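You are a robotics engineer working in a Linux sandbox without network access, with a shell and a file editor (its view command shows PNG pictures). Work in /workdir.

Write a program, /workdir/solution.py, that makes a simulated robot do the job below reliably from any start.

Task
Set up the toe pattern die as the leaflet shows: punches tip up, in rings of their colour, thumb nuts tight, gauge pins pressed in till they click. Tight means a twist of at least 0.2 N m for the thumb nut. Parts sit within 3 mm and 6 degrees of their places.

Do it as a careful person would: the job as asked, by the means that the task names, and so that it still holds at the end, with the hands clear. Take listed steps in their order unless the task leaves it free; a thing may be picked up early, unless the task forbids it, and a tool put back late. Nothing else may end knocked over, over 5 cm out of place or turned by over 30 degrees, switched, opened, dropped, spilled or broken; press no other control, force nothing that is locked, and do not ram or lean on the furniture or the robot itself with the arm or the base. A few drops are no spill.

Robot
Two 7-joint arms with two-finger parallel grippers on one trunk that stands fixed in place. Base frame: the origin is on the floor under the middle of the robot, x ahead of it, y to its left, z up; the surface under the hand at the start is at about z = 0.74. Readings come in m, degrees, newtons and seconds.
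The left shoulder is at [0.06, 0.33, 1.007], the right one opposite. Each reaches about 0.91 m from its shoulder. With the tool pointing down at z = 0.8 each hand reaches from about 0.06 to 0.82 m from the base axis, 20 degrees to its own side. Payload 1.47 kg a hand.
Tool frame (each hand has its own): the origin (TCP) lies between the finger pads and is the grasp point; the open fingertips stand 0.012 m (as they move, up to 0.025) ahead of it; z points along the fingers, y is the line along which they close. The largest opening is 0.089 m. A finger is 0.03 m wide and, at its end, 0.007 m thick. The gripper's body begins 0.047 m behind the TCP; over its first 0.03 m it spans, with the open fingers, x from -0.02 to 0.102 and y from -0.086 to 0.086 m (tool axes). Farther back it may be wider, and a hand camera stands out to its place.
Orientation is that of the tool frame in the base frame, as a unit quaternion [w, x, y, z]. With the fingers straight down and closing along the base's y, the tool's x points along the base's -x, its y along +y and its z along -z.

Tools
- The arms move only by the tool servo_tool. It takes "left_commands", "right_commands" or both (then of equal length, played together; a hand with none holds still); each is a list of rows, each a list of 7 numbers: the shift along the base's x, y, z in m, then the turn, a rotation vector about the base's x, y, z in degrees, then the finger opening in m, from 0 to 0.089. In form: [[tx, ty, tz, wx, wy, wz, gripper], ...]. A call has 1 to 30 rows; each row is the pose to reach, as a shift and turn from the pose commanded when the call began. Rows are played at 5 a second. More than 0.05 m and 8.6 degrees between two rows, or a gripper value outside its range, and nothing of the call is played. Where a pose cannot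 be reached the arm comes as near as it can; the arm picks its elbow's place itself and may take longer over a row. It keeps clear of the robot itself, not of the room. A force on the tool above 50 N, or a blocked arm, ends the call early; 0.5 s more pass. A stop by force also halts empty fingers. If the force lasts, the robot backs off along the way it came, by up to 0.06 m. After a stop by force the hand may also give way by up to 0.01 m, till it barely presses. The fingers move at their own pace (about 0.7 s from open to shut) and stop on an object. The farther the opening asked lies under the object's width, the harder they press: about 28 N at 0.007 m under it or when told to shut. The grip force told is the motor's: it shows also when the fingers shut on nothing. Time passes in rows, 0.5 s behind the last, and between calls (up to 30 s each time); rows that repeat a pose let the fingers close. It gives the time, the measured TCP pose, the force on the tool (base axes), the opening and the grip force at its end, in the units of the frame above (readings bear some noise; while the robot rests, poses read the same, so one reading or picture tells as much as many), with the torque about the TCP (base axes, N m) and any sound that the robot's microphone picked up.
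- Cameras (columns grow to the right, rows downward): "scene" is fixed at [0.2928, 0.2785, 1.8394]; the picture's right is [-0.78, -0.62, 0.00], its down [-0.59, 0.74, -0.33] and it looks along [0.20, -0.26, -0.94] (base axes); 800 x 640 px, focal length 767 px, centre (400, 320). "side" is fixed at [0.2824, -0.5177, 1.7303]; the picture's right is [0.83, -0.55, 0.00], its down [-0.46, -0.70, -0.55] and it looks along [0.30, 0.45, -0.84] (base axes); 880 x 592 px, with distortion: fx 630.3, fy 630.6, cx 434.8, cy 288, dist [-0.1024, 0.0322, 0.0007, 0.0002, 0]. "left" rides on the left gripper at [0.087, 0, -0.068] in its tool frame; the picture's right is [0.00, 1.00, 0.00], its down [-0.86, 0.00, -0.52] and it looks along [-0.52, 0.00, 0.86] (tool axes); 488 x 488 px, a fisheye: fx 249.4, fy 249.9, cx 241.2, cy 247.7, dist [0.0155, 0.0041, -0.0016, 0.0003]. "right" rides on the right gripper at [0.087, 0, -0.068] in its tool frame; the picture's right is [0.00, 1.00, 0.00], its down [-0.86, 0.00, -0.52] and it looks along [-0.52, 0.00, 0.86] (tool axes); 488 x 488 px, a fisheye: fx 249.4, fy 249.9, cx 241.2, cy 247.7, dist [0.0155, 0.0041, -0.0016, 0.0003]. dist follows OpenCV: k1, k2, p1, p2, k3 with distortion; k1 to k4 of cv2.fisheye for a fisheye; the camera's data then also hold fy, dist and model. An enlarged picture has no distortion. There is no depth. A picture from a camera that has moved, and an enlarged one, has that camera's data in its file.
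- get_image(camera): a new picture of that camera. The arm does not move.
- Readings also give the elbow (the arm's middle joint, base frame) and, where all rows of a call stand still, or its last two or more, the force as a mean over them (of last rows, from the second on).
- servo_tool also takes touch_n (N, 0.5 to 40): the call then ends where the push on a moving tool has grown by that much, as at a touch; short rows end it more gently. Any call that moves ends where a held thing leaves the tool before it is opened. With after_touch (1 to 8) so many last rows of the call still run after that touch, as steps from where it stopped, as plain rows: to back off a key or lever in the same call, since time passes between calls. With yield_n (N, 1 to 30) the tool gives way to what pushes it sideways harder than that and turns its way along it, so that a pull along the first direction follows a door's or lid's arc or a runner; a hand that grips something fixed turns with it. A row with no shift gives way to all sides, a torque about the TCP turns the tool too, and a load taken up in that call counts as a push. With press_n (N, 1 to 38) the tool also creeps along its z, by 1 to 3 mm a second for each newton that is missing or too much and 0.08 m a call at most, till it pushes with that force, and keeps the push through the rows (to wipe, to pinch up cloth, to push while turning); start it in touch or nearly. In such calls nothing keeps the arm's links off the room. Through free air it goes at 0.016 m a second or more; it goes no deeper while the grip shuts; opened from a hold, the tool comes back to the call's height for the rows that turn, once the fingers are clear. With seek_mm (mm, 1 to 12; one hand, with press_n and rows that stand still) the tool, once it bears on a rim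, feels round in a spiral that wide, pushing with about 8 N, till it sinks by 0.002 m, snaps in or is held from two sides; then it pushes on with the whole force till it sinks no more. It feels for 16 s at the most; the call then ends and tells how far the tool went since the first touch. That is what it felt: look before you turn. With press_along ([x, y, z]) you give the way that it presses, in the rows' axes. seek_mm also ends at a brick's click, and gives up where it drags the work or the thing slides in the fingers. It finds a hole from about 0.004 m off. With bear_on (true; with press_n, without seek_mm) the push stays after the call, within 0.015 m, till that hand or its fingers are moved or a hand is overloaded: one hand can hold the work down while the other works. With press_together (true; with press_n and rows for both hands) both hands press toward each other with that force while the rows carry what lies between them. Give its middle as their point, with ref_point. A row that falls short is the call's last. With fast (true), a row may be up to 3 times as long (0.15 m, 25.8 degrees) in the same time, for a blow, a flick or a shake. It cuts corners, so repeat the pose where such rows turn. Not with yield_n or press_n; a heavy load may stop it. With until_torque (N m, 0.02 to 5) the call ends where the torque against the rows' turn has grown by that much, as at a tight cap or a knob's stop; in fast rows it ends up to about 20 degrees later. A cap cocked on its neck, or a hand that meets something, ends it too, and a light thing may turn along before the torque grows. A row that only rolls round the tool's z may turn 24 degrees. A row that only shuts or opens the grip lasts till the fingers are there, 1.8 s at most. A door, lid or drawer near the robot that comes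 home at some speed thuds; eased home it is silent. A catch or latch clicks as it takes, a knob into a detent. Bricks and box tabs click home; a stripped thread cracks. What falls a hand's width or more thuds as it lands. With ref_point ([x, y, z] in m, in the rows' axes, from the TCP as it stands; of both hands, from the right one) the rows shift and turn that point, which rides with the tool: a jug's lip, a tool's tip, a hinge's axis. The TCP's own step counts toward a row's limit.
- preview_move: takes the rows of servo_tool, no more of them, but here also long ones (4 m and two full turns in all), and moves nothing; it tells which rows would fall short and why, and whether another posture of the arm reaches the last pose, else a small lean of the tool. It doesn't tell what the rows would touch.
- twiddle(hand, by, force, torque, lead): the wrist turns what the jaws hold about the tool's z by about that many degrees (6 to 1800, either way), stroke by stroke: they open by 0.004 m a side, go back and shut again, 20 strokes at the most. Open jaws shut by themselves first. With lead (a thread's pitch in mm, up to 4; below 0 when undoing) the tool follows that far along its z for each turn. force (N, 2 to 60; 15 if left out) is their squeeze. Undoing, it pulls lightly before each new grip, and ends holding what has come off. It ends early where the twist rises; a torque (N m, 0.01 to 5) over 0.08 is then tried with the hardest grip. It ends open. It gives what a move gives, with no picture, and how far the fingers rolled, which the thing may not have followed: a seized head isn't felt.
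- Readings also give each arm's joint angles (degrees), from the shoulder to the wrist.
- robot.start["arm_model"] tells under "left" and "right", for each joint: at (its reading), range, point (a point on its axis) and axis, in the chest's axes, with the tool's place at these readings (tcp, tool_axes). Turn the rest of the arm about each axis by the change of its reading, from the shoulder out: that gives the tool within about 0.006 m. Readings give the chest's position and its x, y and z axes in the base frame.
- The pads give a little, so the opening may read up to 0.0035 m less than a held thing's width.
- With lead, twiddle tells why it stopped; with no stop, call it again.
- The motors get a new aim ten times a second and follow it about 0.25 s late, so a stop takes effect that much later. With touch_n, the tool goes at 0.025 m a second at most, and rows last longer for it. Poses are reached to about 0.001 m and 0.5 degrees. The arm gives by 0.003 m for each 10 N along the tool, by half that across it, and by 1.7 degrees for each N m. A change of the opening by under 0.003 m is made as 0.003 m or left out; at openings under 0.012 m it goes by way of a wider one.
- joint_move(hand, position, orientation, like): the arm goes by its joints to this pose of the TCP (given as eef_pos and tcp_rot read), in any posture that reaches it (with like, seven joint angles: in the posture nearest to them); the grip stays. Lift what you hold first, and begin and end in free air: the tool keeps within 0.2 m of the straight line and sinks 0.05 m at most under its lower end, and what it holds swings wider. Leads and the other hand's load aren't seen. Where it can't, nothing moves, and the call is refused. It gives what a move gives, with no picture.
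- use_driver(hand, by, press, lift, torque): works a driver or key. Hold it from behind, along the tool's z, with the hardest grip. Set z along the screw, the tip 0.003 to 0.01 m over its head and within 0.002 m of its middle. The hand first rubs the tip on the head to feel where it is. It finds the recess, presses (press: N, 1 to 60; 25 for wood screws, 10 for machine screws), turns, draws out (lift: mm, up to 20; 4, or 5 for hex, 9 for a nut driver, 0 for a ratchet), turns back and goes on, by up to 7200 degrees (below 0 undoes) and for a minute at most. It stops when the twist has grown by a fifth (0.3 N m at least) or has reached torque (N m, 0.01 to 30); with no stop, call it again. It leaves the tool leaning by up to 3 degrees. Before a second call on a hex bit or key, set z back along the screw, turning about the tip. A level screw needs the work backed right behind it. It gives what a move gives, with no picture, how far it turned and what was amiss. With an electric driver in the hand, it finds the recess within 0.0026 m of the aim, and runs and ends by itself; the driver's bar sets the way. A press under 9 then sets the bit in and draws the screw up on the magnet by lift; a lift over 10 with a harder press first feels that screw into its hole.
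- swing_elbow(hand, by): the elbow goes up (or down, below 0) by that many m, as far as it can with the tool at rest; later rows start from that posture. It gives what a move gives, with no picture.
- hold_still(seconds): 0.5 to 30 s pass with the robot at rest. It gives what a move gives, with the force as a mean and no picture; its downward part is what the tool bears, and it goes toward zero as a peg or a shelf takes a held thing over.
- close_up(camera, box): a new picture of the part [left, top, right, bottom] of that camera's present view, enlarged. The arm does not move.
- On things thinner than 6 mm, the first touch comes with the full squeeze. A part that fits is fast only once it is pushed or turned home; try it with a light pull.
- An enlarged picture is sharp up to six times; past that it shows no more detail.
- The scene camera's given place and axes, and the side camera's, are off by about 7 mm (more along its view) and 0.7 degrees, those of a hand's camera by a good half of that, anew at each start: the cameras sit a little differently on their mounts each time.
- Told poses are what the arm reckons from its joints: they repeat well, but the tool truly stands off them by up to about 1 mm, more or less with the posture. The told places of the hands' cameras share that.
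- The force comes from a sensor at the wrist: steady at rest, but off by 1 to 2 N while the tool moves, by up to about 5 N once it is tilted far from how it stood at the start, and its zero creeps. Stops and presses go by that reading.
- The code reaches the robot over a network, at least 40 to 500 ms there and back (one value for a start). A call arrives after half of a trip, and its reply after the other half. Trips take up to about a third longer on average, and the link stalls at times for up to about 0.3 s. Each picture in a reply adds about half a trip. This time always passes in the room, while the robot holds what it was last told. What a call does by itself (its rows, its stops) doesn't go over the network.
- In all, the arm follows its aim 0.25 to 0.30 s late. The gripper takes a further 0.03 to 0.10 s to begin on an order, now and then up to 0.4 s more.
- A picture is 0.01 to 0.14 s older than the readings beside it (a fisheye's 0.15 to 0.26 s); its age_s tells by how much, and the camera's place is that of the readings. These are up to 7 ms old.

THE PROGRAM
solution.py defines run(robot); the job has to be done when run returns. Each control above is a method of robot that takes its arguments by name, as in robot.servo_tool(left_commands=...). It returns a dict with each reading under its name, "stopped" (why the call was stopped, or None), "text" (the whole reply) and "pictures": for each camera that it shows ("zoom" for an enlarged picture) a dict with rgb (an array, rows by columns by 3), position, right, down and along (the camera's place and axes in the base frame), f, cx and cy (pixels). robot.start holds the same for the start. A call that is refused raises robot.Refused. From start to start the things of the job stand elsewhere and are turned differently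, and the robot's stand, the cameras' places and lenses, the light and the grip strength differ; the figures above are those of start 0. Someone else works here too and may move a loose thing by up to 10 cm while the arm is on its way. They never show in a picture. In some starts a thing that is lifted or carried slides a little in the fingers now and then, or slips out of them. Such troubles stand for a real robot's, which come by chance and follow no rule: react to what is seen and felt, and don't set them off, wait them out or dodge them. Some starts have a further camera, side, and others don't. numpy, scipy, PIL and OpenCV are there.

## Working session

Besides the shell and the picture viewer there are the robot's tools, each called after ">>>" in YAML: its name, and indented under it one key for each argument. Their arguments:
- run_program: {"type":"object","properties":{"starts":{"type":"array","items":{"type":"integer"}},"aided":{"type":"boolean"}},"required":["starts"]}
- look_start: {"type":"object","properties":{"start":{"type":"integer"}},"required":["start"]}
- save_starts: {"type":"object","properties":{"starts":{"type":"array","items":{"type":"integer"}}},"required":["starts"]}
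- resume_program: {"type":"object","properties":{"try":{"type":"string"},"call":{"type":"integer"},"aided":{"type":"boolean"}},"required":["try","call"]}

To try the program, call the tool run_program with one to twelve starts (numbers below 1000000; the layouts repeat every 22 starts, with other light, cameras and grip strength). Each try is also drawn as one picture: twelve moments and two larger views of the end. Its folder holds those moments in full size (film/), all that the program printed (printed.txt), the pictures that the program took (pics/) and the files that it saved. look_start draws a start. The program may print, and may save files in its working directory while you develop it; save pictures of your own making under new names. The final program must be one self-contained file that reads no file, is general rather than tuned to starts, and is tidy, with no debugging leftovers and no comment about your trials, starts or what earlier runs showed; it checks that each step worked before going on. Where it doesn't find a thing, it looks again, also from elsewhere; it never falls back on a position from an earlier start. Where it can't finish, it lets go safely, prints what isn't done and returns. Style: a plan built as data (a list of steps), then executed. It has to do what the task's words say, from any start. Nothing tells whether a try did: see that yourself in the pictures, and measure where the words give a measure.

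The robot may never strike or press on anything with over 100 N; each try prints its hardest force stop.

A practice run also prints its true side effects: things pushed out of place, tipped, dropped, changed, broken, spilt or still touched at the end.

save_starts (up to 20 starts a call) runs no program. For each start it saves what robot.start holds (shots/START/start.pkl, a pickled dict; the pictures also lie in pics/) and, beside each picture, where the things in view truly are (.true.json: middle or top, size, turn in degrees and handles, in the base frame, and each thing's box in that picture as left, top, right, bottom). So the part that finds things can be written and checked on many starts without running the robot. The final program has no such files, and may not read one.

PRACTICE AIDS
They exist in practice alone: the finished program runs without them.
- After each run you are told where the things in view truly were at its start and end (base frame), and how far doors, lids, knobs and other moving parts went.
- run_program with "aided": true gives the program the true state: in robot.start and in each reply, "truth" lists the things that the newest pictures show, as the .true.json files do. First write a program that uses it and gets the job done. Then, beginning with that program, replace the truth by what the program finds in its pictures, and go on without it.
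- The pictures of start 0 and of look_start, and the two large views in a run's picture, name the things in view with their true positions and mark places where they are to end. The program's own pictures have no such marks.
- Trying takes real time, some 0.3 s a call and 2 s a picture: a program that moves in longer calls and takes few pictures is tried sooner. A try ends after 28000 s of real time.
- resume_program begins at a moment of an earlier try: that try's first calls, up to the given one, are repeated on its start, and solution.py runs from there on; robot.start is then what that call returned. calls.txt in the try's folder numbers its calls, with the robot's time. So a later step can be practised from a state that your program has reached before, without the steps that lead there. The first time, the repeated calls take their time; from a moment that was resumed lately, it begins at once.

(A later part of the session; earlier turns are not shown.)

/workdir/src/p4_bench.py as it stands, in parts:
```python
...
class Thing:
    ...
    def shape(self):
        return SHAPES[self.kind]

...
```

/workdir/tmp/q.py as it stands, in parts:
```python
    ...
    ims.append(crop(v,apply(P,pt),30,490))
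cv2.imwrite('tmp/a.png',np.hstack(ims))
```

>>> run_program:
  starts: [3015,3016,3017,3018,3019,3020,3021,3022,3023,3024,3025,3026]

```text
start 3015: the program ran to its end; ended at 1263 s after 489 calls; force stops 0; side effects: none; picture: runs/040_start3015/film.png
truly, at the start (base frame, m): backing plate middle [0.688, 0.283, 0.762], turned -100.0 degrees; punch holder middle [0.776, 0.267, 0.769], turned -100.0 degrees; stripper plate middle [0.599, 0.299, 0.763], turned -100.0 degrees; large punch middle [0.622, -0.311, 0.765], turned -90.0 degrees; medium punch middle [0.581, -0.231, 0.765], turned -90.0 degrees; medium punch middle [0.622, -0.351, 0.765], turned -90.0 degrees; medium punch middle [0.661, -0.27, 0.765], turned -90.0 degrees; medium punch middle [0.582, -0.391, 0.765], turned -90.0 degrees; small punch middle [0.581, -0.271, 0.765], turned -90.0 degrees; small punch middle [0.582, -0.311, 0.765], turned -90.0 degrees; small punch middle [0.582, -0.351, 0.765], turned -90.0 degrees; small punch middle [0.621, -0.231, 0.765], turned -90.0 degrees; small punch middle [0.621, -0.271, 0.765], turned -90.0 degrees; small punch middle [0.622, -0.391, 0.765], turned -90.0 degrees; urethane spring middle [0.427, -0.242, 0.748], turned -50.0 degrees; urethane spring middle [0.709, -0.44, 0.748], turned -103.0 degrees
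truly, at the end (base frame, m): backing plate middle [0.667, -0.06, 0.762], turned -90.0 degrees; punch holder middle [0.667, -0.06, 0.773], turned -90.0 degrees; stripper plate middle [0.668, -0.06, 0.801], turned -90.0 degrees; large punch middle [0.667, -0.06, 0.784], turned -60.0 degrees; medium punch middle [0.686, -0.06, 0.784], turned -90.0 degrees; medium punch middle [0.668, -0.022, 0.784], turned -60.0 degrees; medium punch middle [0.668, -0.098, 0.784], turned -75.0 degrees; medium punch middle [0.649, -0.061, 0.784], turned -60.0 degrees; small punch middle [0.682, -0.04, 0.784], turned 15.0 degrees; small punch middle [0.667, -0.003, 0.784], turned 0.0 degrees; small punch middle [0.667, -0.118, 0.784], turned 0.0 degrees; small punch middle [0.653, -0.04, 0.784], turned -44.0 degrees; small punch middle [0.682, -0.08, 0.784], turned -15.0 degrees; small punch middle [0.653, -0.081, 0.784], turned 15.0 degrees; urethane spring middle [0.668, 0.022, 0.79], turned -5.0 degrees; urethane spring middle [0.667, -0.142, 0.79], turned -13.0 degrees
The die is set up.

start 3016: the program ran to its end; ended at 1092 s after 467 calls; force stops 0; side effects: none; picture: runs/040_start3016/film.png
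truly, at the start (base frame, m): backing plate middle [0.545, 0.348, 0.762], turned -76.0 degrees; punch holder middle [0.633, 0.37, 0.769], turned -76.0 degrees; stripper plate middle [0.458, 0.326, 0.763], turned -76.0 degrees; large punch middle [0.557, -0.178, 0.765], turned -87.0 degrees; medium punch middle [0.512, -0.1, 0.765], turned -87.0 degrees; medium punch middle [0.559, -0.218, 0.765], turned -87.0 degrees; medium punch middle [0.594, -0.136, 0.765], turned -87.0 degrees; medium punch middle [0.521, -0.26, 0.765], turned -87.0 degrees; small punch middle [0.514, -0.14, 0.765], turned -87.0 degrees; small punch middle [0.517, -0.18, 0.765], turned -87.0 degrees; small punch middle [0.519, -0.22, 0.765], turned -87.0 degrees; small punch middle [0.552, -0.098, 0.765], turned -87.0 degrees; small punch middle [0.554, -0.138, 0.765], turned -87.0 degrees; small punch middle [0.561, -0.258, 0.765], turned -87.0 degrees; urethane spring middle [0.722, 0.212, 0.748], turned 119.0 degrees; urethane spring middle [0.428, 0.11, 0.748], turned -137.0 degrees
truly, at the end (base frame, m): backing plate middle [0.617, 0.09, 0.762], turned -90.0 degrees; punch holder middle [0.617, 0.09, 0.773], turned -90.0 degrees; stripper plate middle [0.617, 0.09, 0.801], turned -90.0 degrees; large punch middle [0.617, 0.09, 0.784], turned -75.0 degrees; medium punch middle [0.636, 0.09, 0.784], turned -135.0 degrees; medium punch middle [0.617, 0.128, 0.784], turned -60.0 degrees; medium punch middle [0.617, 0.052, 0.784], turned -74.0 degrees; medium punch middle [0.598, 0.09, 0.784], turned -60.0 degrees; small punch middle [0.631, 0.07, 0.784], turned -44.0 degrees; small punch middle [0.617, 0.033, 0.784], turned -15.0 degrees; small punch middle [0.631, 0.11, 0.784],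 turned -66.0 degrees; small punch middle [0.617, 0.147, 0.784], turned -135.0 degrees; small punch middle [0.603, 0.07, 0.784], turned 1.0 degrees; small punch middle [0.603, 0.11, 0.784], turned -30.0 degrees; urethane spring middle [0.617, 0.008, 0.79], turned 180.0 degrees; urethane spring middle [0.617, 0.172, 0.79], turned 179.0 degrees
The die is set up.

start 3017: the program ran to its end; ended at 1221 s after 524 calls; force stops 0; side effects: none; picture: runs/040_start3017/film.png
truly, at the start (base frame, m): backing plate middle [0.754, 0.373, 0.762], turned -79.0 degrees; punch holder middle [0.842, 0.391, 0.769], turned -79.0 degrees; stripper plate middle [0.665, 0.356, 0.763], turned -79.0 degrees; large punch middle [0.565, -0.202, 0.765], turned -84.0 degrees; medium punch middle [0.518, -0.126, 0.765], turned -84.0 degrees; medium punch middle [0.569, -0.242, 0.765], turned -84.0 degrees; medium punch middle [0.601, -0.158, 0.765], turned -84.0 degrees; medium punch middle [0.533, -0.285, 0.765], turned -84.0 degrees; small punch middle [0.521, -0.166, 0.765], turned -84.0 degrees; small punch middle [0.525, -0.206, 0.765], turned -84.0 degrees; small punch middle [0.529, -0.246, 0.765], turned -84.0 degrees; small punch middle [0.557, -0.122, 0.765], turned -84.0 degrees; small punch middle [0.561, -0.162, 0.765], turned -84.0 degrees; small punch middle [0.573, -0.282, 0.765], turned -84.0 degrees; urethane spring middle [0.702, -0.385, 0.748], turned -83.0 degrees; urethane spring middle [0.627, -0.371, 0.748], turned -36.0 degrees
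truly, at the end (base frame, m): backing plate middle [0.667, 0.04, 0.762], turned -90.0 degrees; punch holder middle [0.668, 0.04, 0.773], turned -90.0 degrees; stripper plate middle [0.667, 0.039, 0.801], turned -90.0 degrees; large punch middle [0.667, 0.04, 0.784], turned -74.0 degrees; medium punch middle [0.686, 0.039, 0.784], turned -75.0 degrees; medium punch middle [0.668, 0.077, 0.784], turned -60.0 degrees; medium punch middle [0.668, 0.002, 0.784], turned -75.0 degrees; medium punch middle [0.648, 0.039, 0.784], turned -75.0 degrees; small punch middle [0.668, -0.017, 0.784], turned -14.0 degrees; small punch middle [0.682, 0.019, 0.784], turned -28.0 degrees; small punch middle [0.682, 0.06, 0.784], turned -60.0 degrees; small punch middle [0.668, 0.097, 0.784], turned -135.0 degrees; small punch middle [0.654, 0.019, 0.784], turned -164.0 degrees; small punch middle [0.653, 0.06, 0.784], turned -15.0 degrees; urethane spring middle [0.667, -0.042, 0.79], turned -23.0 degrees; urethane spring middle [0.667, 0.122, 0.79], turned 9.0 degrees
Setback: the thumb nut slipped out of the fingers
Setback: the thumb nut slipped out of the fingers
The die is set up.

start 3018: the program ran to its end; ended at 1233 s after 462 calls; force stops 0; side effects: none; picture: runs/040_start3018/film.png
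truly, at the start (base frame, m): backing plate middle [0.523, 0.196, 0.762], turned -97.0 degrees; punch holder middle [0.612, 0.185, 0.769], turned -97.0 degrees; stripper plate middle [0.434, 0.206, 0.763], turned -97.0 degrees; large punch middle [0.548, -0.326, 0.765], turned -94.0 degrees; medium punch middle [0.515, -0.243, 0.765], turned -94.0 degrees; medium punch middle [0.545, -0.365, 0.765], turned -94.0 degrees; medium punch middle [0.591, -0.289, 0.765], turned -94.0 degrees; medium punch middle [0.502, -0.402, 0.765], turned -94.0 degrees; small punch middle [0.512, -0.283, 0.765], turned -94.0 degrees; small punch middle [0.509, -0.322, 0.765], turned -94.0 degrees; small punch middle [0.506, -0.362, 0.765], turned -94.0 degrees; small punch middle [0.555, -0.246, 0.765], turned -94.0 degrees; small punch middle [0.552, -0.286, 0.765], turned -94.0 degrees; small punch middle [0.542, -0.405, 0.765], turned -94.0 degrees; urethane spring middle [0.714, -0.38, 0.748], turned 38.0 degrees; urethane spring middle [0.702, -0.506, 0.748], turned 34.0 degrees
truly, at the end (base frame, m): backing plate middle [0.617, -0.06, 0.762], turned -90.0 degrees; punch holder middle [0.617, -0.061, 0.773], turned -90.0 degrees; stripper plate middle [0.617, -0.06, 0.801], turned -90.0 degrees; large punch middle [0.617, -0.06, 0.784], turned -58.0 degrees; medium punch middle [0.636, -0.061, 0.784], turned -75.0 degrees; medium punch middle [0.617, -0.022, 0.784], turned -60.0 degrees; medium punch middle [0.617, -0.099, 0.784], turned -88.0 degrees; medium punch middle [0.598, -0.061, 0.784], turned -75.0 degrees; small punch middle [0.631, -0.04, 0.784], turned 1.0 degrees; small punch middle [0.617, -0.118, 0.784], turned 0.0 degrees; small punch middle [0.617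, -0.004, 0.784], turned -1.0 degrees; small punch middle [0.631, -0.08, 0.784], turned -30.0 degrees; small punch middle [0.603, -0.081, 0.784], turned 3.0 degrees; small punch middle [0.603, -0.041, 0.784], turned -30.0 degrees; urethane spring middle [0.617, -0.143, 0.79], turned 113.0 degrees; urethane spring middle [0.617, 0.022, 0.79], turned 108.0 degrees
The die is set up.

start 3019: the program ran to its end; ended at 1201 s after 476 calls; force stops 0; side effects: none; picture: runs/040_start3019/film.png
truly, at the start (base frame, m): backing plate middle [0.578, 0.304, 0.762], turned -69.0 degrees; punch holder middle [0.661, 0.337, 0.769], turned -69.0 degrees; stripper plate middle [0.494, 0.271, 0.763], turned -69.0 degrees; large punch middle [0.622, -0.3, 0.765], turned -90.0 degrees; medium punch middle [0.582, -0.22, 0.765], turned -90.0 degrees; medium punch middle [0.622, -0.34, 0.765], turned -90.0 degrees; medium punch middle [0.662, -0.26, 0.765], turned -90.0 degrees; medium punch middle [0.582, -0.38, 0.765], turned -90.0 degrees; small punch middle [0.582, -0.26, 0.765], turned -90.0 degrees; small punch middle [0.582, -0.3, 0.765], turned -90.0 degrees; small punch middle [0.582, -0.34, 0.765], turned -90.0 degrees; small punch middle [0.622, -0.22, 0.765], turned -90.0 degrees; small punch middle [0.622, -0.26, 0.765], turned -90.0 degrees; small punch middle [0.622, -0.38, 0.765], turned -90.0 degrees; urethane spring middle [0.743, -0.176, 0.748], turned 121.0 degrees; urethane spring middle [0.851, -0.249, 0.748], turned -76.0 degrees
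truly, at the end (base frame, m): backing plate middle [0.667, -0.01, 0.762], turned -90.0 degrees; punch holder middle [0.667, -0.01, 0.773], turned -90.0 degrees; stripper plate middle [0.667, -0.01, 0.801], turned -90.0 degrees; large punch middle [0.668, -0.011, 0.784], turned -58.0 degrees; medium punch middle [0.686, -0.01, 0.784], turned -75.0 degrees; medium punch middle [0.668, 0.028, 0.784], turned -60.0 degrees; medium punch middle [0.667, -0.048, 0.784], turned -60.0 degrees; medium punch middle [0.648, -0.01, 0.784], turned -60.0 degrees; small punch middle [0.681, 0.01, 0.784], turned -62.0 degrees; small punch middle [0.667, -0.068, 0.784], turned 0.0 degrees; small punch middle [0.667, 0.047, 0.784], turned 21.0 degrees; small punch middle [0.653, 0.01, 0.784], turned -27.0 degrees; small punch middle [0.653, -0.03, 0.784], turned 15.0 degrees; small punch middle [0.681, -0.03, 0.784], turned -27.0 degrees; urethane spring middle [0.667, 0.072, 0.79], turned 166.0 degrees; urethane spring middle [0.667, -0.092, 0.79], turned -45.0 degrees
Setback: the small punch slipped out of the fingers
The die is set up.

start 3020: the program ran to its end; ended at 1208 s after 507 calls; force stops 0; side effects: none; picture: runs/040_start3020/film.png
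truly, at the start (base frame, m): backing plate middle [0.563, 0.224, 0.762], turned -68.0 degrees; punch holder middle [0.647, 0.257, 0.769], turned -68.0 degrees; stripper plate middle [0.48, 0.19, 0.763], turned -68.0 degrees; large punch middle [0.597, -0.378, 0.765], turned -99.0 degrees; medium punch middle [0.569, -0.293, 0.765], turned -99.0 degrees; medium punch middle [0.591, -0.418, 0.765], turned -99.0 degrees; medium punch middle [0.643, -0.345, 0.765], turned -99.0 degrees; medium punch middle [0.545, -0.451, 0.765], turned -99.0 degrees; small punch middle [0.563, -0.333, 0.765], turned -99.0 degrees; small punch middle [0.557, -0.372, 0.765], turned -99.0 degrees; small punch middle [0.551, -0.412, 0.765], turned -99.0 degrees; small punch middle [0.609, -0.299, 0.765], turned -99.0 degrees; small punch middle [0.603, -0.339, 0.765], turned -99.0 degrees; small punch middle [0.585, -0.457, 0.765], turned -99.0 degrees; urethane spring middle [0.407, -0.228, 0.748], turned 48.0 degrees; urethane spring middle [0.69, -0.625, 0.748], turned 167.0 degrees
truly, at the end (base frame, m): backing plate middle [0.617, -0.111, 0.762], turned -90.0 degrees; punch holder middle [0.616, -0.11, 0.773], turned -90.0 degrees; stripper plate middle [0.617, -0.11, 0.801], turned -90.0 degrees; large punch middle [0.616, -0.11, 0.784], turned -76.0 degrees; medium punch middle [0.635, -0.11, 0.784], turned -89.0 degrees; medium punch middle [0.616, -0.072, 0.784], turned -85.0 degrees; medium punch middle [0.616, -0.148, 0.784], turned -75.0 degrees; medium punch middle [0.597, -0.11, 0.784], turned -85.0 degrees; small punch middle [0.63, -0.09, 0.784], turned 1.0 degrees; small punch middle [0.616, -0.167, 0.784], turned 0.0 degrees; small punch middle [0.616, -0.053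, 0.784], turned -2.0 degrees; small punch middle [0.631, -0.13, 0.784], turned -29.0 degrees; small punch middle [0.603, -0.13, 0.784], turned 15.0 degrees; small punch middle [0.602, -0.09, 0.784], turned -54.0 degrees; urethane spring middle [0.617, -0.028, 0.79], turned 93.0 degrees; urethane spring middle [0.617, -0.192, 0.79], turned -88.0 degrees
Setback: the thumb nut slipped out of the fingers
The die is set up.

start 3021: the program ran to its end; ended at 1191 s after 472 calls; force stops 0; side effects: none; picture: runs/040_start3021/film.png
truly, at the start (base frame, m): backing plate middle [0.558, 0.167, 0.762], turned -79.0 degrees; punch holder middle [0.647, 0.184, 0.769], turned -79.0 degrees; stripper plate middle [0.47, 0.15, 0.763], turned -79.0 degrees; large punch middle [0.607, -0.387, 0.765], turned -94.0 degrees; medium punch middle [0.573, -0.304, 0.765], turned -94.0 degrees; medium punch middle [0.605, -0.427, 0.765], turned -94.0 degrees; medium punch middle [0.65, -0.35, 0.765], turned -94.0 degrees; medium punch middle [0.562, -0.464, 0.765], turned -94.0 degrees; small punch middle [0.57, -0.344, 0.765], turned -94.0 degrees; small punch middle [0.567, -0.384, 0.765], turned -94.0 degrees; small punch middle [0.565, -0.424, 0.765], turned -94.0 degrees; small punch middle [0.613, -0.307, 0.765], turned -94.0 degrees; small punch middle [0.61, -0.347, 0.765], turned -94.0 degrees; small punch middle [0.602, -0.467, 0.765], turned -94.0 degrees; urethane spring middle [0.758, -0.161, 0.748], turned 161.0 degrees; urethane spring middle [0.777, -0.32, 0.748], turned 54.0 degrees
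truly, at the end (base frame, m): backing plate middle [0.667, -0.11, 0.762], turned -90.0 degrees; punch holder middle [0.667, -0.11, 0.773], turned -90.0 degrees; stripper plate middle [0.667, -0.111, 0.801], turned -90.0 degrees; large punch middle [0.667, -0.109, 0.784], turned -75.0 degrees; medium punch middle [0.648, -0.11, 0.784], turned -76.0 degrees; medium punch middle [0.667, -0.071, 0.784], turned -60.0 degrees; medium punch middle [0.667, -0.148, 0.784], turned -75.0 degrees; medium punch middle [0.686, -0.11, 0.784], turned -60.0 degrees; small punch middle [0.668, -0.052, 0.784], turned -1.0 degrees; small punch middle [0.667, -0.166, 0.784], turned -1.0 degrees; small punch middle [0.681, -0.09, 0.784], turned 15.0 degrees; small punch middle [0.653, -0.129, 0.784], turned -166.0 degrees; small punch middle [0.681, -0.129, 0.784], turned -15.0 degrees; small punch middle [0.653, -0.09, 0.784], turned 0.0 degrees; urethane spring middle [0.667, -0.192, 0.79], turned 118.0 degrees; urethane spring middle [0.667, -0.028, 0.79], turned 124.0 degrees
Setback: the fingers missed the spring
The die is set up.

start 3022: the program ran to its end; ended at 1161 s after 460 calls; force stops 0; side effects: none; picture: runs/040_start3022/film.png
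truly, at the start (base frame, m): backing plate middle [0.568, 0.242, 0.762], turned -65.0 degrees; punch holder middle [0.65, 0.28, 0.769], turned -65.0 degrees; stripper plate middle [0.486, 0.204, 0.763], turned -65.0 degrees; large punch middle [0.516, -0.384, 0.765], turned -106.0 degrees; medium punch middle [0.5, -0.296, 0.765], turned -106.0 degrees; medium punch middle [0.505, -0.423, 0.765], turned -106.0 degrees; medium punch middle [0.566, -0.357, 0.765], turned -106.0 degrees; medium punch middle [0.455, -0.45, 0.765], turned -106.0 degrees; small punch middle [0.489, -0.335, 0.765], turned -106.0 degrees; small punch middle [0.478, -0.373, 0.765], turned -106.0 degrees; small punch middle [0.466, -0.412, 0.765], turned -106.0 degrees; small punch middle [0.538, -0.307, 0.765], turned -106.0 degrees; small punch middle [0.527, -0.346, 0.765], turned -106.0 degrees; small punch middle [0.494, -0.461, 0.765], turned -106.0 degrees; urethane spring middle [0.543, -0.155, 0.748], turned 118.0 degrees; urethane spring middle [0.776, -0.391, 0.748], turned 137.0 degrees
truly, at the end (base frame, m): backing plate middle [0.617, -0.061, 0.762], turned -90.0 degrees; punch holder middle [0.617, -0.06, 0.773], turned -90.0 degrees; stripper plate middle [0.617, -0.06, 0.801], turned -90.0 degrees; large punch middle [0.617, -0.06, 0.784], turned -75.0 degrees; medium punch middle [0.598, -0.06, 0.784], turned -90.0 degrees; medium punch middle [0.617, -0.022, 0.784], turned -50.0 degrees; medium punch middle [0.617, -0.098, 0.784], turned -75.0 degrees; medium punch middle [0.636, -0.06, 0.784], turned -60.0 degrees; small punch middle [0.617, -0.003, 0.784], turned -14.0 degrees; small punch middle [0.631, -0.04, 0.784], turned 0.0 degrees; small punch middle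 [0.617, -0.117, 0.784], turned 180.0 degrees; small punch middle [0.603, -0.08, 0.784], turned 2.0 degrees; small punch middle [0.603, -0.04, 0.784], turned -28.0 degrees; small punch middle [0.631, -0.08, 0.784], turned -15.0 degrees; urethane spring middle [0.617, -0.142, 0.79], turned 163.0 degrees; urethane spring middle [0.617, 0.022, 0.79], turned -164.0 degrees
The die is set up.

start 3023: the program ran to its end; ended at 1204 s after 461 calls; force stops 0; side effects: none; picture: runs/040_start3023/film.png
truly, at the start (base frame, m): backing plate middle [0.568, 0.304, 0.762], turned -81.0 degrees; punch holder middle [0.657, 0.318, 0.769], turned -81.0 degrees; stripper plate middle [0.48, 0.29, 0.763], turned -81.0 degrees; large punch middle [0.643, -0.314, 0.765], turned -121.0 degrees; medium punch middle [0.65, -0.225, 0.765], turned -121.0 degrees; medium punch middle [0.623, -0.348, 0.765], turned -121.0 degrees; medium punch middle [0.698, -0.3, 0.765], turned -121.0 degrees; medium punch middle [0.568, -0.362, 0.765], turned -121.0 degrees; small punch middle [0.629, -0.259, 0.765], turned -121.0 degrees; small punch middle [0.609, -0.293, 0.765], turned -121.0 degrees; small punch middle [0.588, -0.328, 0.765], turned -121.0 degrees; small punch middle [0.684, -0.245, 0.765], turned -121.0 degrees; small punch middle [0.664, -0.28, 0.765], turned -121.0 degrees; small punch middle [0.602, -0.383, 0.765], turned -121.0 degrees; urethane spring middle [0.494, -0.067, 0.748], turned 129.0 degrees; urethane spring middle [0.502, -0.153, 0.748], turned -150.0 degrees
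truly, at the end (base frame, m): backing plate middle [0.618, -0.01, 0.762], turned -90.0 degrees; punch holder middle [0.617, -0.011, 0.773], turned -90.0 degrees; stripper plate middle [0.618, -0.01, 0.801], turned -90.0 degrees; large punch middle [0.618, -0.01, 0.784], turned -91.0 degrees; medium punch middle [0.617, 0.028, 0.784], turned -103.0 degrees; medium punch middle [0.598, -0.01, 0.784], turned -105.0 degrees; medium punch middle [0.617, -0.048, 0.784], turned -105.0 degrees; medium punch middle [0.636, -0.01, 0.784], turned -90.0 degrees; small punch middle [0.632, -0.031, 0.784], turned -58.0 degrees; small punch middle [0.632, 0.01, 0.784], turned -16.0 degrees; small punch middle [0.617, 0.046, 0.784], turned -31.0 degrees; small punch middle [0.603, -0.031, 0.784], turned -30.0 degrees; small punch middle [0.603, 0.009, 0.784], turned -46.0 degrees; small punch middle [0.617, -0.067, 0.784], turned 150.0 degrees; urethane spring middle [0.618, -0.092, 0.79], turned 160.0 degrees; urethane spring middle [0.617, 0.072, 0.79], turned -105.0 degrees
The die is set up.

start 3024: the program ran to its end; ended at 1340 s after 510 calls; force stops 0; side effects: none; picture: runs/040_start3024/film.png
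truly, at the start (base frame, m): backing plate middle [0.614, 0.298, 0.762], turned -72.0 degrees; punch holder middle [0.699, 0.325, 0.769], turned -72.0 degrees; stripper plate middle [0.528, 0.271, 0.763], turned -72.0 degrees; large punch middle [0.641, -0.273, 0.765], turned -76.0 degrees; medium punch middle [0.583, -0.205, 0.765], turned -76.0 degrees; medium punch middle [0.65, -0.312, 0.765], turned -76.0 degrees; medium punch middle [0.67, -0.225, 0.765], turned -76.0 degrees; medium punch middle [0.621, -0.36, 0.765], turned -76.0 degrees; small punch middle [0.592, -0.244, 0.765], turned -76.0 degrees; small punch middle [0.602, -0.283, 0.765], turned -76.0 degrees; small punch middle [0.611, -0.322, 0.765], turned -76.0 degrees; small punch middle [0.622, -0.195, 0.765], turned -76.0 degrees; small punch middle [0.631, -0.234, 0.765], turned -76.0 degrees; small punch middle [0.659, -0.351, 0.765], turned -76.0 degrees; urethane spring middle [0.764, 0.056, 0.748], turned 47.0 degrees; urethane spring middle [0.496, -0.189, 0.748], turned 55.0 degrees
truly, at the end (base frame, m): backing plate middle [0.667, 0.04, 0.762], turned -90.0 degrees; punch holder middle [0.666, 0.039, 0.773], turned -90.0 degrees; stripper plate middle [0.667, 0.04, 0.801], turned -90.0 degrees; large punch middle [0.666, 0.04, 0.784], turned -47.0 degrees; medium punch middle [0.685, 0.04, 0.784], turned -59.0 degrees; medium punch middle [0.666, 0.077, 0.784], turned -46.0 degrees; medium punch middle [0.667, 0.002, 0.784], turned -60.0 degrees; medium punch middle [0.647, 0.039, 0.784], turned -62.0 degrees; small punch middle [0.666, -0.018, 0.784], turned 0.0 degrees; small punch middle [0.68, 0.059, 0.784], turned -49.0 degrees; small punch middle [0.667, 0.096, 0.784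], turned 11.0 degrees; small punch middle [0.68, 0.02, 0.784], turned -15.0 degrees; small punch middle [0.653, 0.059, 0.784], turned -31.0 degrees; small punch middle [0.652, 0.02, 0.784], turned 30.0 degrees; urethane spring middle [0.667, -0.042, 0.79], turned 17.0 degrees; urethane spring middle [0.667, 0.122, 0.79], turned 85.0 degrees
Setback: the fingers missed the thumb nut
The die is set up.

start 3025: the program ran to its end; ended at 1504 s after 555 calls; force stops 0; side effects: none; picture: runs/040_start3025/film.png
truly, at the start (base frame, m): backing plate middle [0.648, 0.322, 0.762], turned -102.0 degrees; punch holder middle [0.736, 0.303, 0.769], turned -102.0 degrees; stripper plate middle [0.56, 0.34, 0.763], turned -102.0 degrees; large punch middle [0.687, -0.299, 0.765], turned -100.0 degrees; medium punch middle [0.662, -0.213, 0.765], turned -100.0 degrees; medium punch middle [0.68, -0.339, 0.765], turned -100.0 degrees; medium punch middle [0.733, -0.267, 0.765], turned -100.0 degrees; medium punch middle [0.633, -0.371, 0.765], turned -100.0 degrees; small punch middle [0.655, -0.253, 0.765], turned -100.0 degrees; small punch middle [0.647, -0.292, 0.765], turned -100.0 degrees; small punch middle [0.64, -0.331, 0.765], turned -100.0 degrees; small punch middle [0.701, -0.221, 0.765], turned -100.0 degrees; small punch middle [0.694, -0.26, 0.765], turned -100.0 degrees; small punch middle [0.672, -0.378, 0.765], turned -100.0 degrees; urethane spring middle [0.599, 0.062, 0.748], turned 146.0 degrees; urethane spring middle [0.502, -0.207, 0.748], turned 93.0 degrees
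truly, at the end (base frame, m): backing plate middle [0.717, 0.039, 0.762], turned -90.0 degrees; punch holder middle [0.717, 0.04, 0.773], turned -90.0 degrees; stripper plate middle [0.718, 0.04, 0.801], turned -90.0 degrees; large punch middle [0.716, 0.039, 0.784], turned -75.0 degrees; medium punch middle [0.698, 0.04, 0.784], turned -89.0 degrees; medium punch middle [0.716, 0.078, 0.784], turned -74.0 degrees; medium punch middle [0.717, 0.001, 0.784], turned -92.0 degrees; medium punch middle [0.736, 0.04, 0.784], turned -76.0 degrees; small punch middle [0.73, 0.059, 0.784], turned -73.0 degrees; small punch middle [0.717, 0.097, 0.784], turned -21.0 degrees; small punch middle [0.717, -0.017, 0.784], turned -84.0 degrees; small punch middle [0.703, 0.02, 0.784], turned -69.0 degrees; small punch middle [0.702, 0.059, 0.784], turned -34.0 degrees; small punch middle [0.731, 0.02, 0.784], turned -47.0 degrees; urethane spring middle [0.717, 0.122, 0.79], turned 108.0 degrees; urethane spring middle [0.717, -0.042, 0.79], turned 123.0 degrees
Setback: the spring is not where it should be
Setback: the thumb nut slipped out of the fingers
The die is set up.

start 3026: the program ran to its end; ended at 1260 s after 454 calls; force stops 0; side effects: none; picture: runs/040_start3026/film.png
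truly, at the start (base frame, m): backing plate middle [0.571, 0.179, 0.762], turned -67.0 degrees; punch holder middle [0.653, 0.215, 0.769], turned -67.0 degrees; stripper plate middle [0.488, 0.143, 0.763], turned -67.0 degrees; large punch middle [0.539, -0.375, 0.765], turned -124.0 degrees; medium punch middle [0.55, -0.286, 0.765], turned -124.0 degrees; medium punch middle [0.517, -0.408, 0.765], turned -124.0 degrees; medium punch middle [0.595, -0.363, 0.765], turned -124.0 degrees; medium punch middle [0.462, -0.419, 0.765], turned -124.0 degrees; small punch middle [0.528, -0.319, 0.765], turned -124.0 degrees; small punch middle [0.506, -0.352, 0.765], turned -124.0 degrees; small punch middle [0.484, -0.386, 0.765], turned -124.0 degrees; small punch middle [0.583, -0.308, 0.765], turned -124.0 degrees; small punch middle [0.561, -0.341, 0.765], turned -124.0 degrees; small punch middle [0.495, -0.441, 0.765], turned -124.0 degrees; urethane spring middle [0.7, -0.312, 0.748], turned 25.0 degrees; urethane spring middle [0.81, -0.401, 0.748], turned -14.0 degrees
truly, at the end (base frame, m): backing plate middle [0.667, -0.061, 0.762], turned -90.0 degrees; punch holder middle [0.667, -0.061, 0.773], turned -90.0 degrees; stripper plate middle [0.667, -0.061, 0.801], turned -90.0 degrees; large punch middle [0.666, -0.061, 0.784], turned -91.0 degrees; medium punch middle [0.667, -0.023, 0.784], turned -106.0 degrees; medium punch middle [0.648, -0.061, 0.784], turned -90.0 degrees; medium punch middle [0.666, -0.099, 0.784], turned -89.0 degrees; medium punch middle [0.686, -0.06, 0.784], turned -90.0 degrees; small punch middle [0.681, -0.08, 0.784], turned -46.0 degrees; small punch middle [0.667, -0.004, 0.784], turned -31.0 degrees; small punch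 middle [0.667, -0.118, 0.784], turned -31.0 degrees; small punch middle [0.652, -0.08, 0.784], turned -16.0 degrees; small punch middle [0.652, -0.04, 0.784], turned -46.0 degrees; small punch middle [0.681, -0.041, 0.784], turned 2.0 degrees; urethane spring middle [0.667, 0.022, 0.79], turned 85.0 degrees; urethane spring middle [0.667, -0.143, 0.79], turned 61.0 degrees
The die is set up.
```

```bash
cd /workdir; cp solution.py tmp/final_040.py; ls runs/040_start3015 | head; ls runs/040_start3015/film; ls runs/040_start3015/pics | wc -l; ls runs/040_start3015/pics | tail -6; tail -12 runs/040_start3015/calls.txt | cut -c1-260; grep -c . runs/040_start3015/calls.txt
```

```text
calls.txt
film
film.png
pics
printed.txt
solution.py
00_0s.png
01_36s.png
02_78s.png
03_121s.png
04_177s.png
05_254s.png
06_356s.png
07_492s.png
08_700s.png
09_893s.png
10_1090s.png
11_1263s.png
272
522_zoom.json
522_zoom.png
523_zoom.json
523_zoom.png
543_zoom.json
543_zoom.png
478 1247.2 s servo_tool
479 1248.4 s servo_tool
480 1249.6 s servo_tool
481 1250.8 s servo_tool
482 1252.0 s servo_tool
483 1253.2 s servo_tool
484 1254.2 s servo_tool
485 1255.8 s servo_tool
486 1257.5 s servo_tool
487 1257.7 s close_up
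488 1259.1 s servo_tool
489 1263.0 s servo_tool
489
```

View /workdir/runs/040_start3025/film.png

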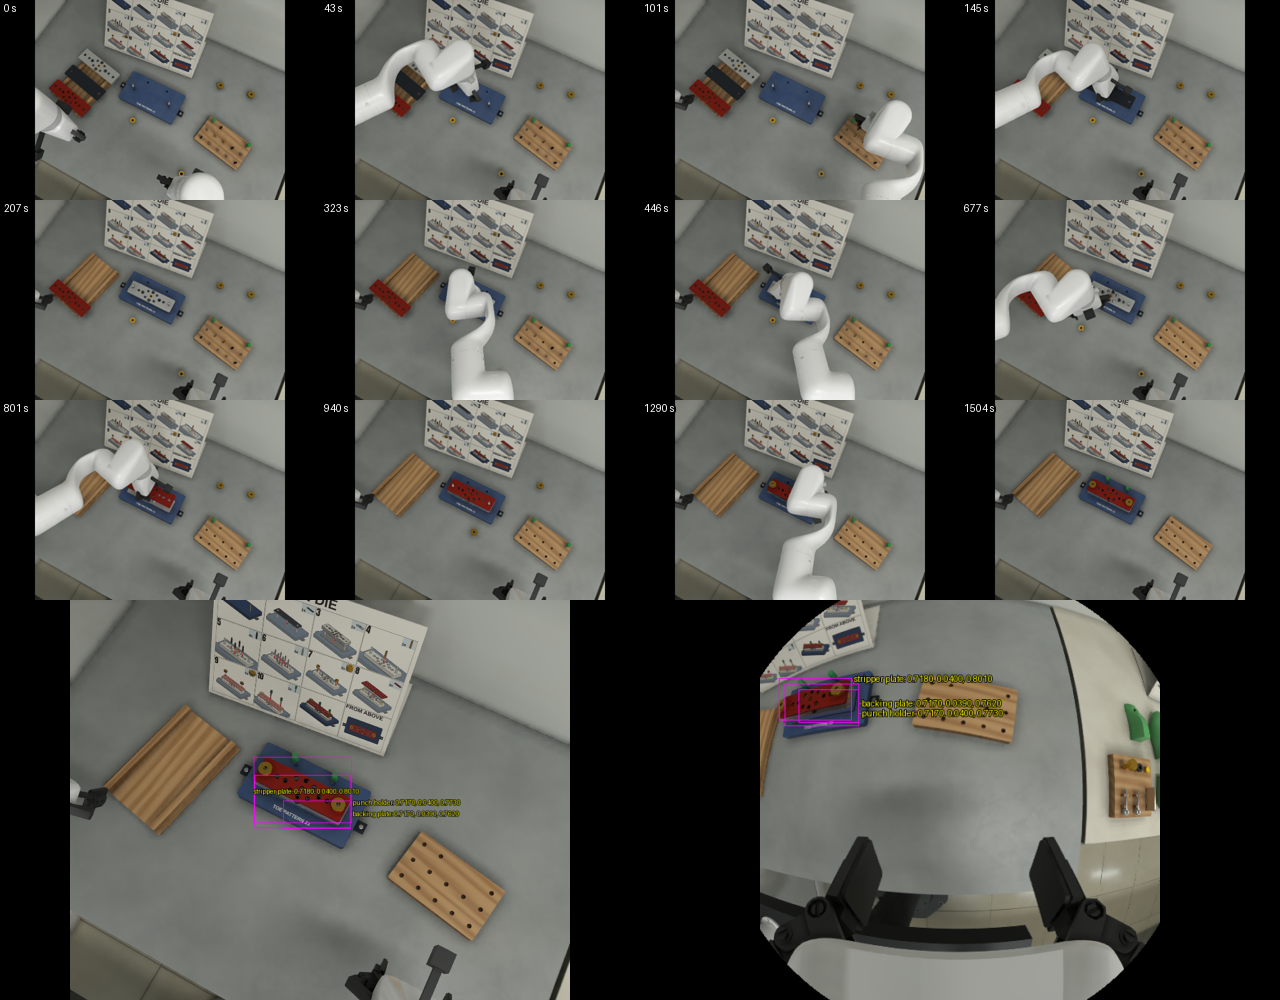

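```bash
cd /workdir; cat > tmp/ends.py <<'E'
import sys,glob,cv2,numpy as np
ims=[]
for d in sorted(glob.glob(f'runs/{sys.argv[1]}_start*')):
    im=cv2.imread(sorted(glob.glob(d+'/film/*.png'))[-1]); f=im.astype(int)
    m=((f[...,2]-f[...,1]>45)&(f[...,2]-f[...,0]>45)&(abs(f[...,1]-f[...,0])<16)).astype(np.uint8)
    m=cv2.morphologyEx(m,cv2.MORPH_CLOSE,np.ones((5,5)))
    n,_,st,c=cv2.connectedComponentsWithStats(m); k=1+st[1:,4].argmax(); x,y=c[k]
    r=im.shape[1]//7
    p=cv2.getRectSubPix(im,(2*r,int(1.6*r)),(float(x),float(y))); p=cv2.resize(p,(375,300),interpolation=cv2.INTER_CUBIC)
    p=np.clip(p*1.35,0,255).astype(np.uint8)
    cv2.putText(p,d.split('start')[1],(4,18),0,0.6,(0,255,255),1); ims.append(p)
ims+=[ims[0]*0]*(-len(ims)%4)
cv2.imwrite('tmp/a.png',np.vstack([np.hstack(ims[i:i+4]) for i in range(0,len(ims),4)]))
E
python3 tmp/ends.py 040; for d in runs/040_*; do echo -n "$d twiddles: "; grep -c twiddle $d/calls.txt; done; grep -h "twidd" runs/039_start3003/log.txt | sed -e 's/ j\[[^]]*\] ey[-0-9.]*//' | cut -c1-420; grep -h -i "click\|snap" runs/039_start3003/log.txt | sed -e 's/ j\[[^]]*\] ey[-0-9.]*//' | cut -c1-260
```

```text
runs/040_start3015 twiddles: 6
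runs/040_start3016 twiddles: 6
runs/040_start3017 twiddles: 6
runs/040_start3018 twiddles: 6
runs/040_start3019 twiddles: 7
runs/040_start3020 twiddles: 6
runs/040_start3021 twiddles: 7
runs/040_start3022 twiddles: 6
runs/040_start3023 twiddles: 6
runs/040_start3024 twiddles: 8
runs/040_start3025 twiddles: 6
runs/040_start3026 twiddles: 7
  #407 t814 twidd l 0 {'hand': 'left', 'by': 1800, 'torque': 0.32, 'lead': 1.25} p[717.0, 122.0, 837.0] g41.6 F[0.4, -0.7, 0.6] ['fingers rolled: 1070.0', 'strokes: 7']
  #408 t875 twidd l 0 {'hand': 'left', 'by': 1800, 'torque': 0.32, 'lead': 1.25} p[716.5, 122.0, 834.1] g41.2 F[0.9, -0.5, 0.6] ['fingers rolled: 900.0', 'strokes: 6']
  #409 t908 twidd l 0 {'hand': 'left', 'by': 1800, 'torque': 0.32, 'lead': 1.25} p[716.7, 122.2, 833.2] g41.2 F[0.5, -0.6, 0.5] ['fingers rolled: 205.0', 'strokes: 4', 'stopped: the twist at the wrist rose to the torque asked for']
  #451 t1052 twidd r 0 {'hand': 'right', 'by': 1800, 'torque': 0.32, 'lead': 1.25} p[716.6, -42.0, 838.9] g42.1 F[0.0, 0.1, 0.6] ['fingers rolled: 1060.0', 'strokes: 7']
  #452 t1113 twidd r 0 {'hand': 'right', 'by': 1800, 'torque': 0.32, 'lead': 1.25} p[716.0, -42.7, 836.1] g41.2 F[0.1, 0.0, 0.6] ['fingers rolled: 900.0', 'strokes: 6']
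  #453 t1146 twidd r 0 {'hand': 'right', 'by': 1800, 'torque': 0.32, 'lead': 1.25} p[715.8, -42.5, 835.1] g41.2 F[0.3, -0.1, 0.4] ['fingers rolled: 205.0', 'strokes: 4', 'stopped: the twist at the wrist rose to the torque asked for']
  #482 t1195 servo r 2  p[765.9, 80.8, 817.7] g14.0 F[1.7, 1.8, 11.8] ['heard: snap']
  #510 t1234 servo r 2  p[768.4, -7.9, 818.8] g14.0 F[-0.6, 1.7, 10.9] ['heard: snap']
```

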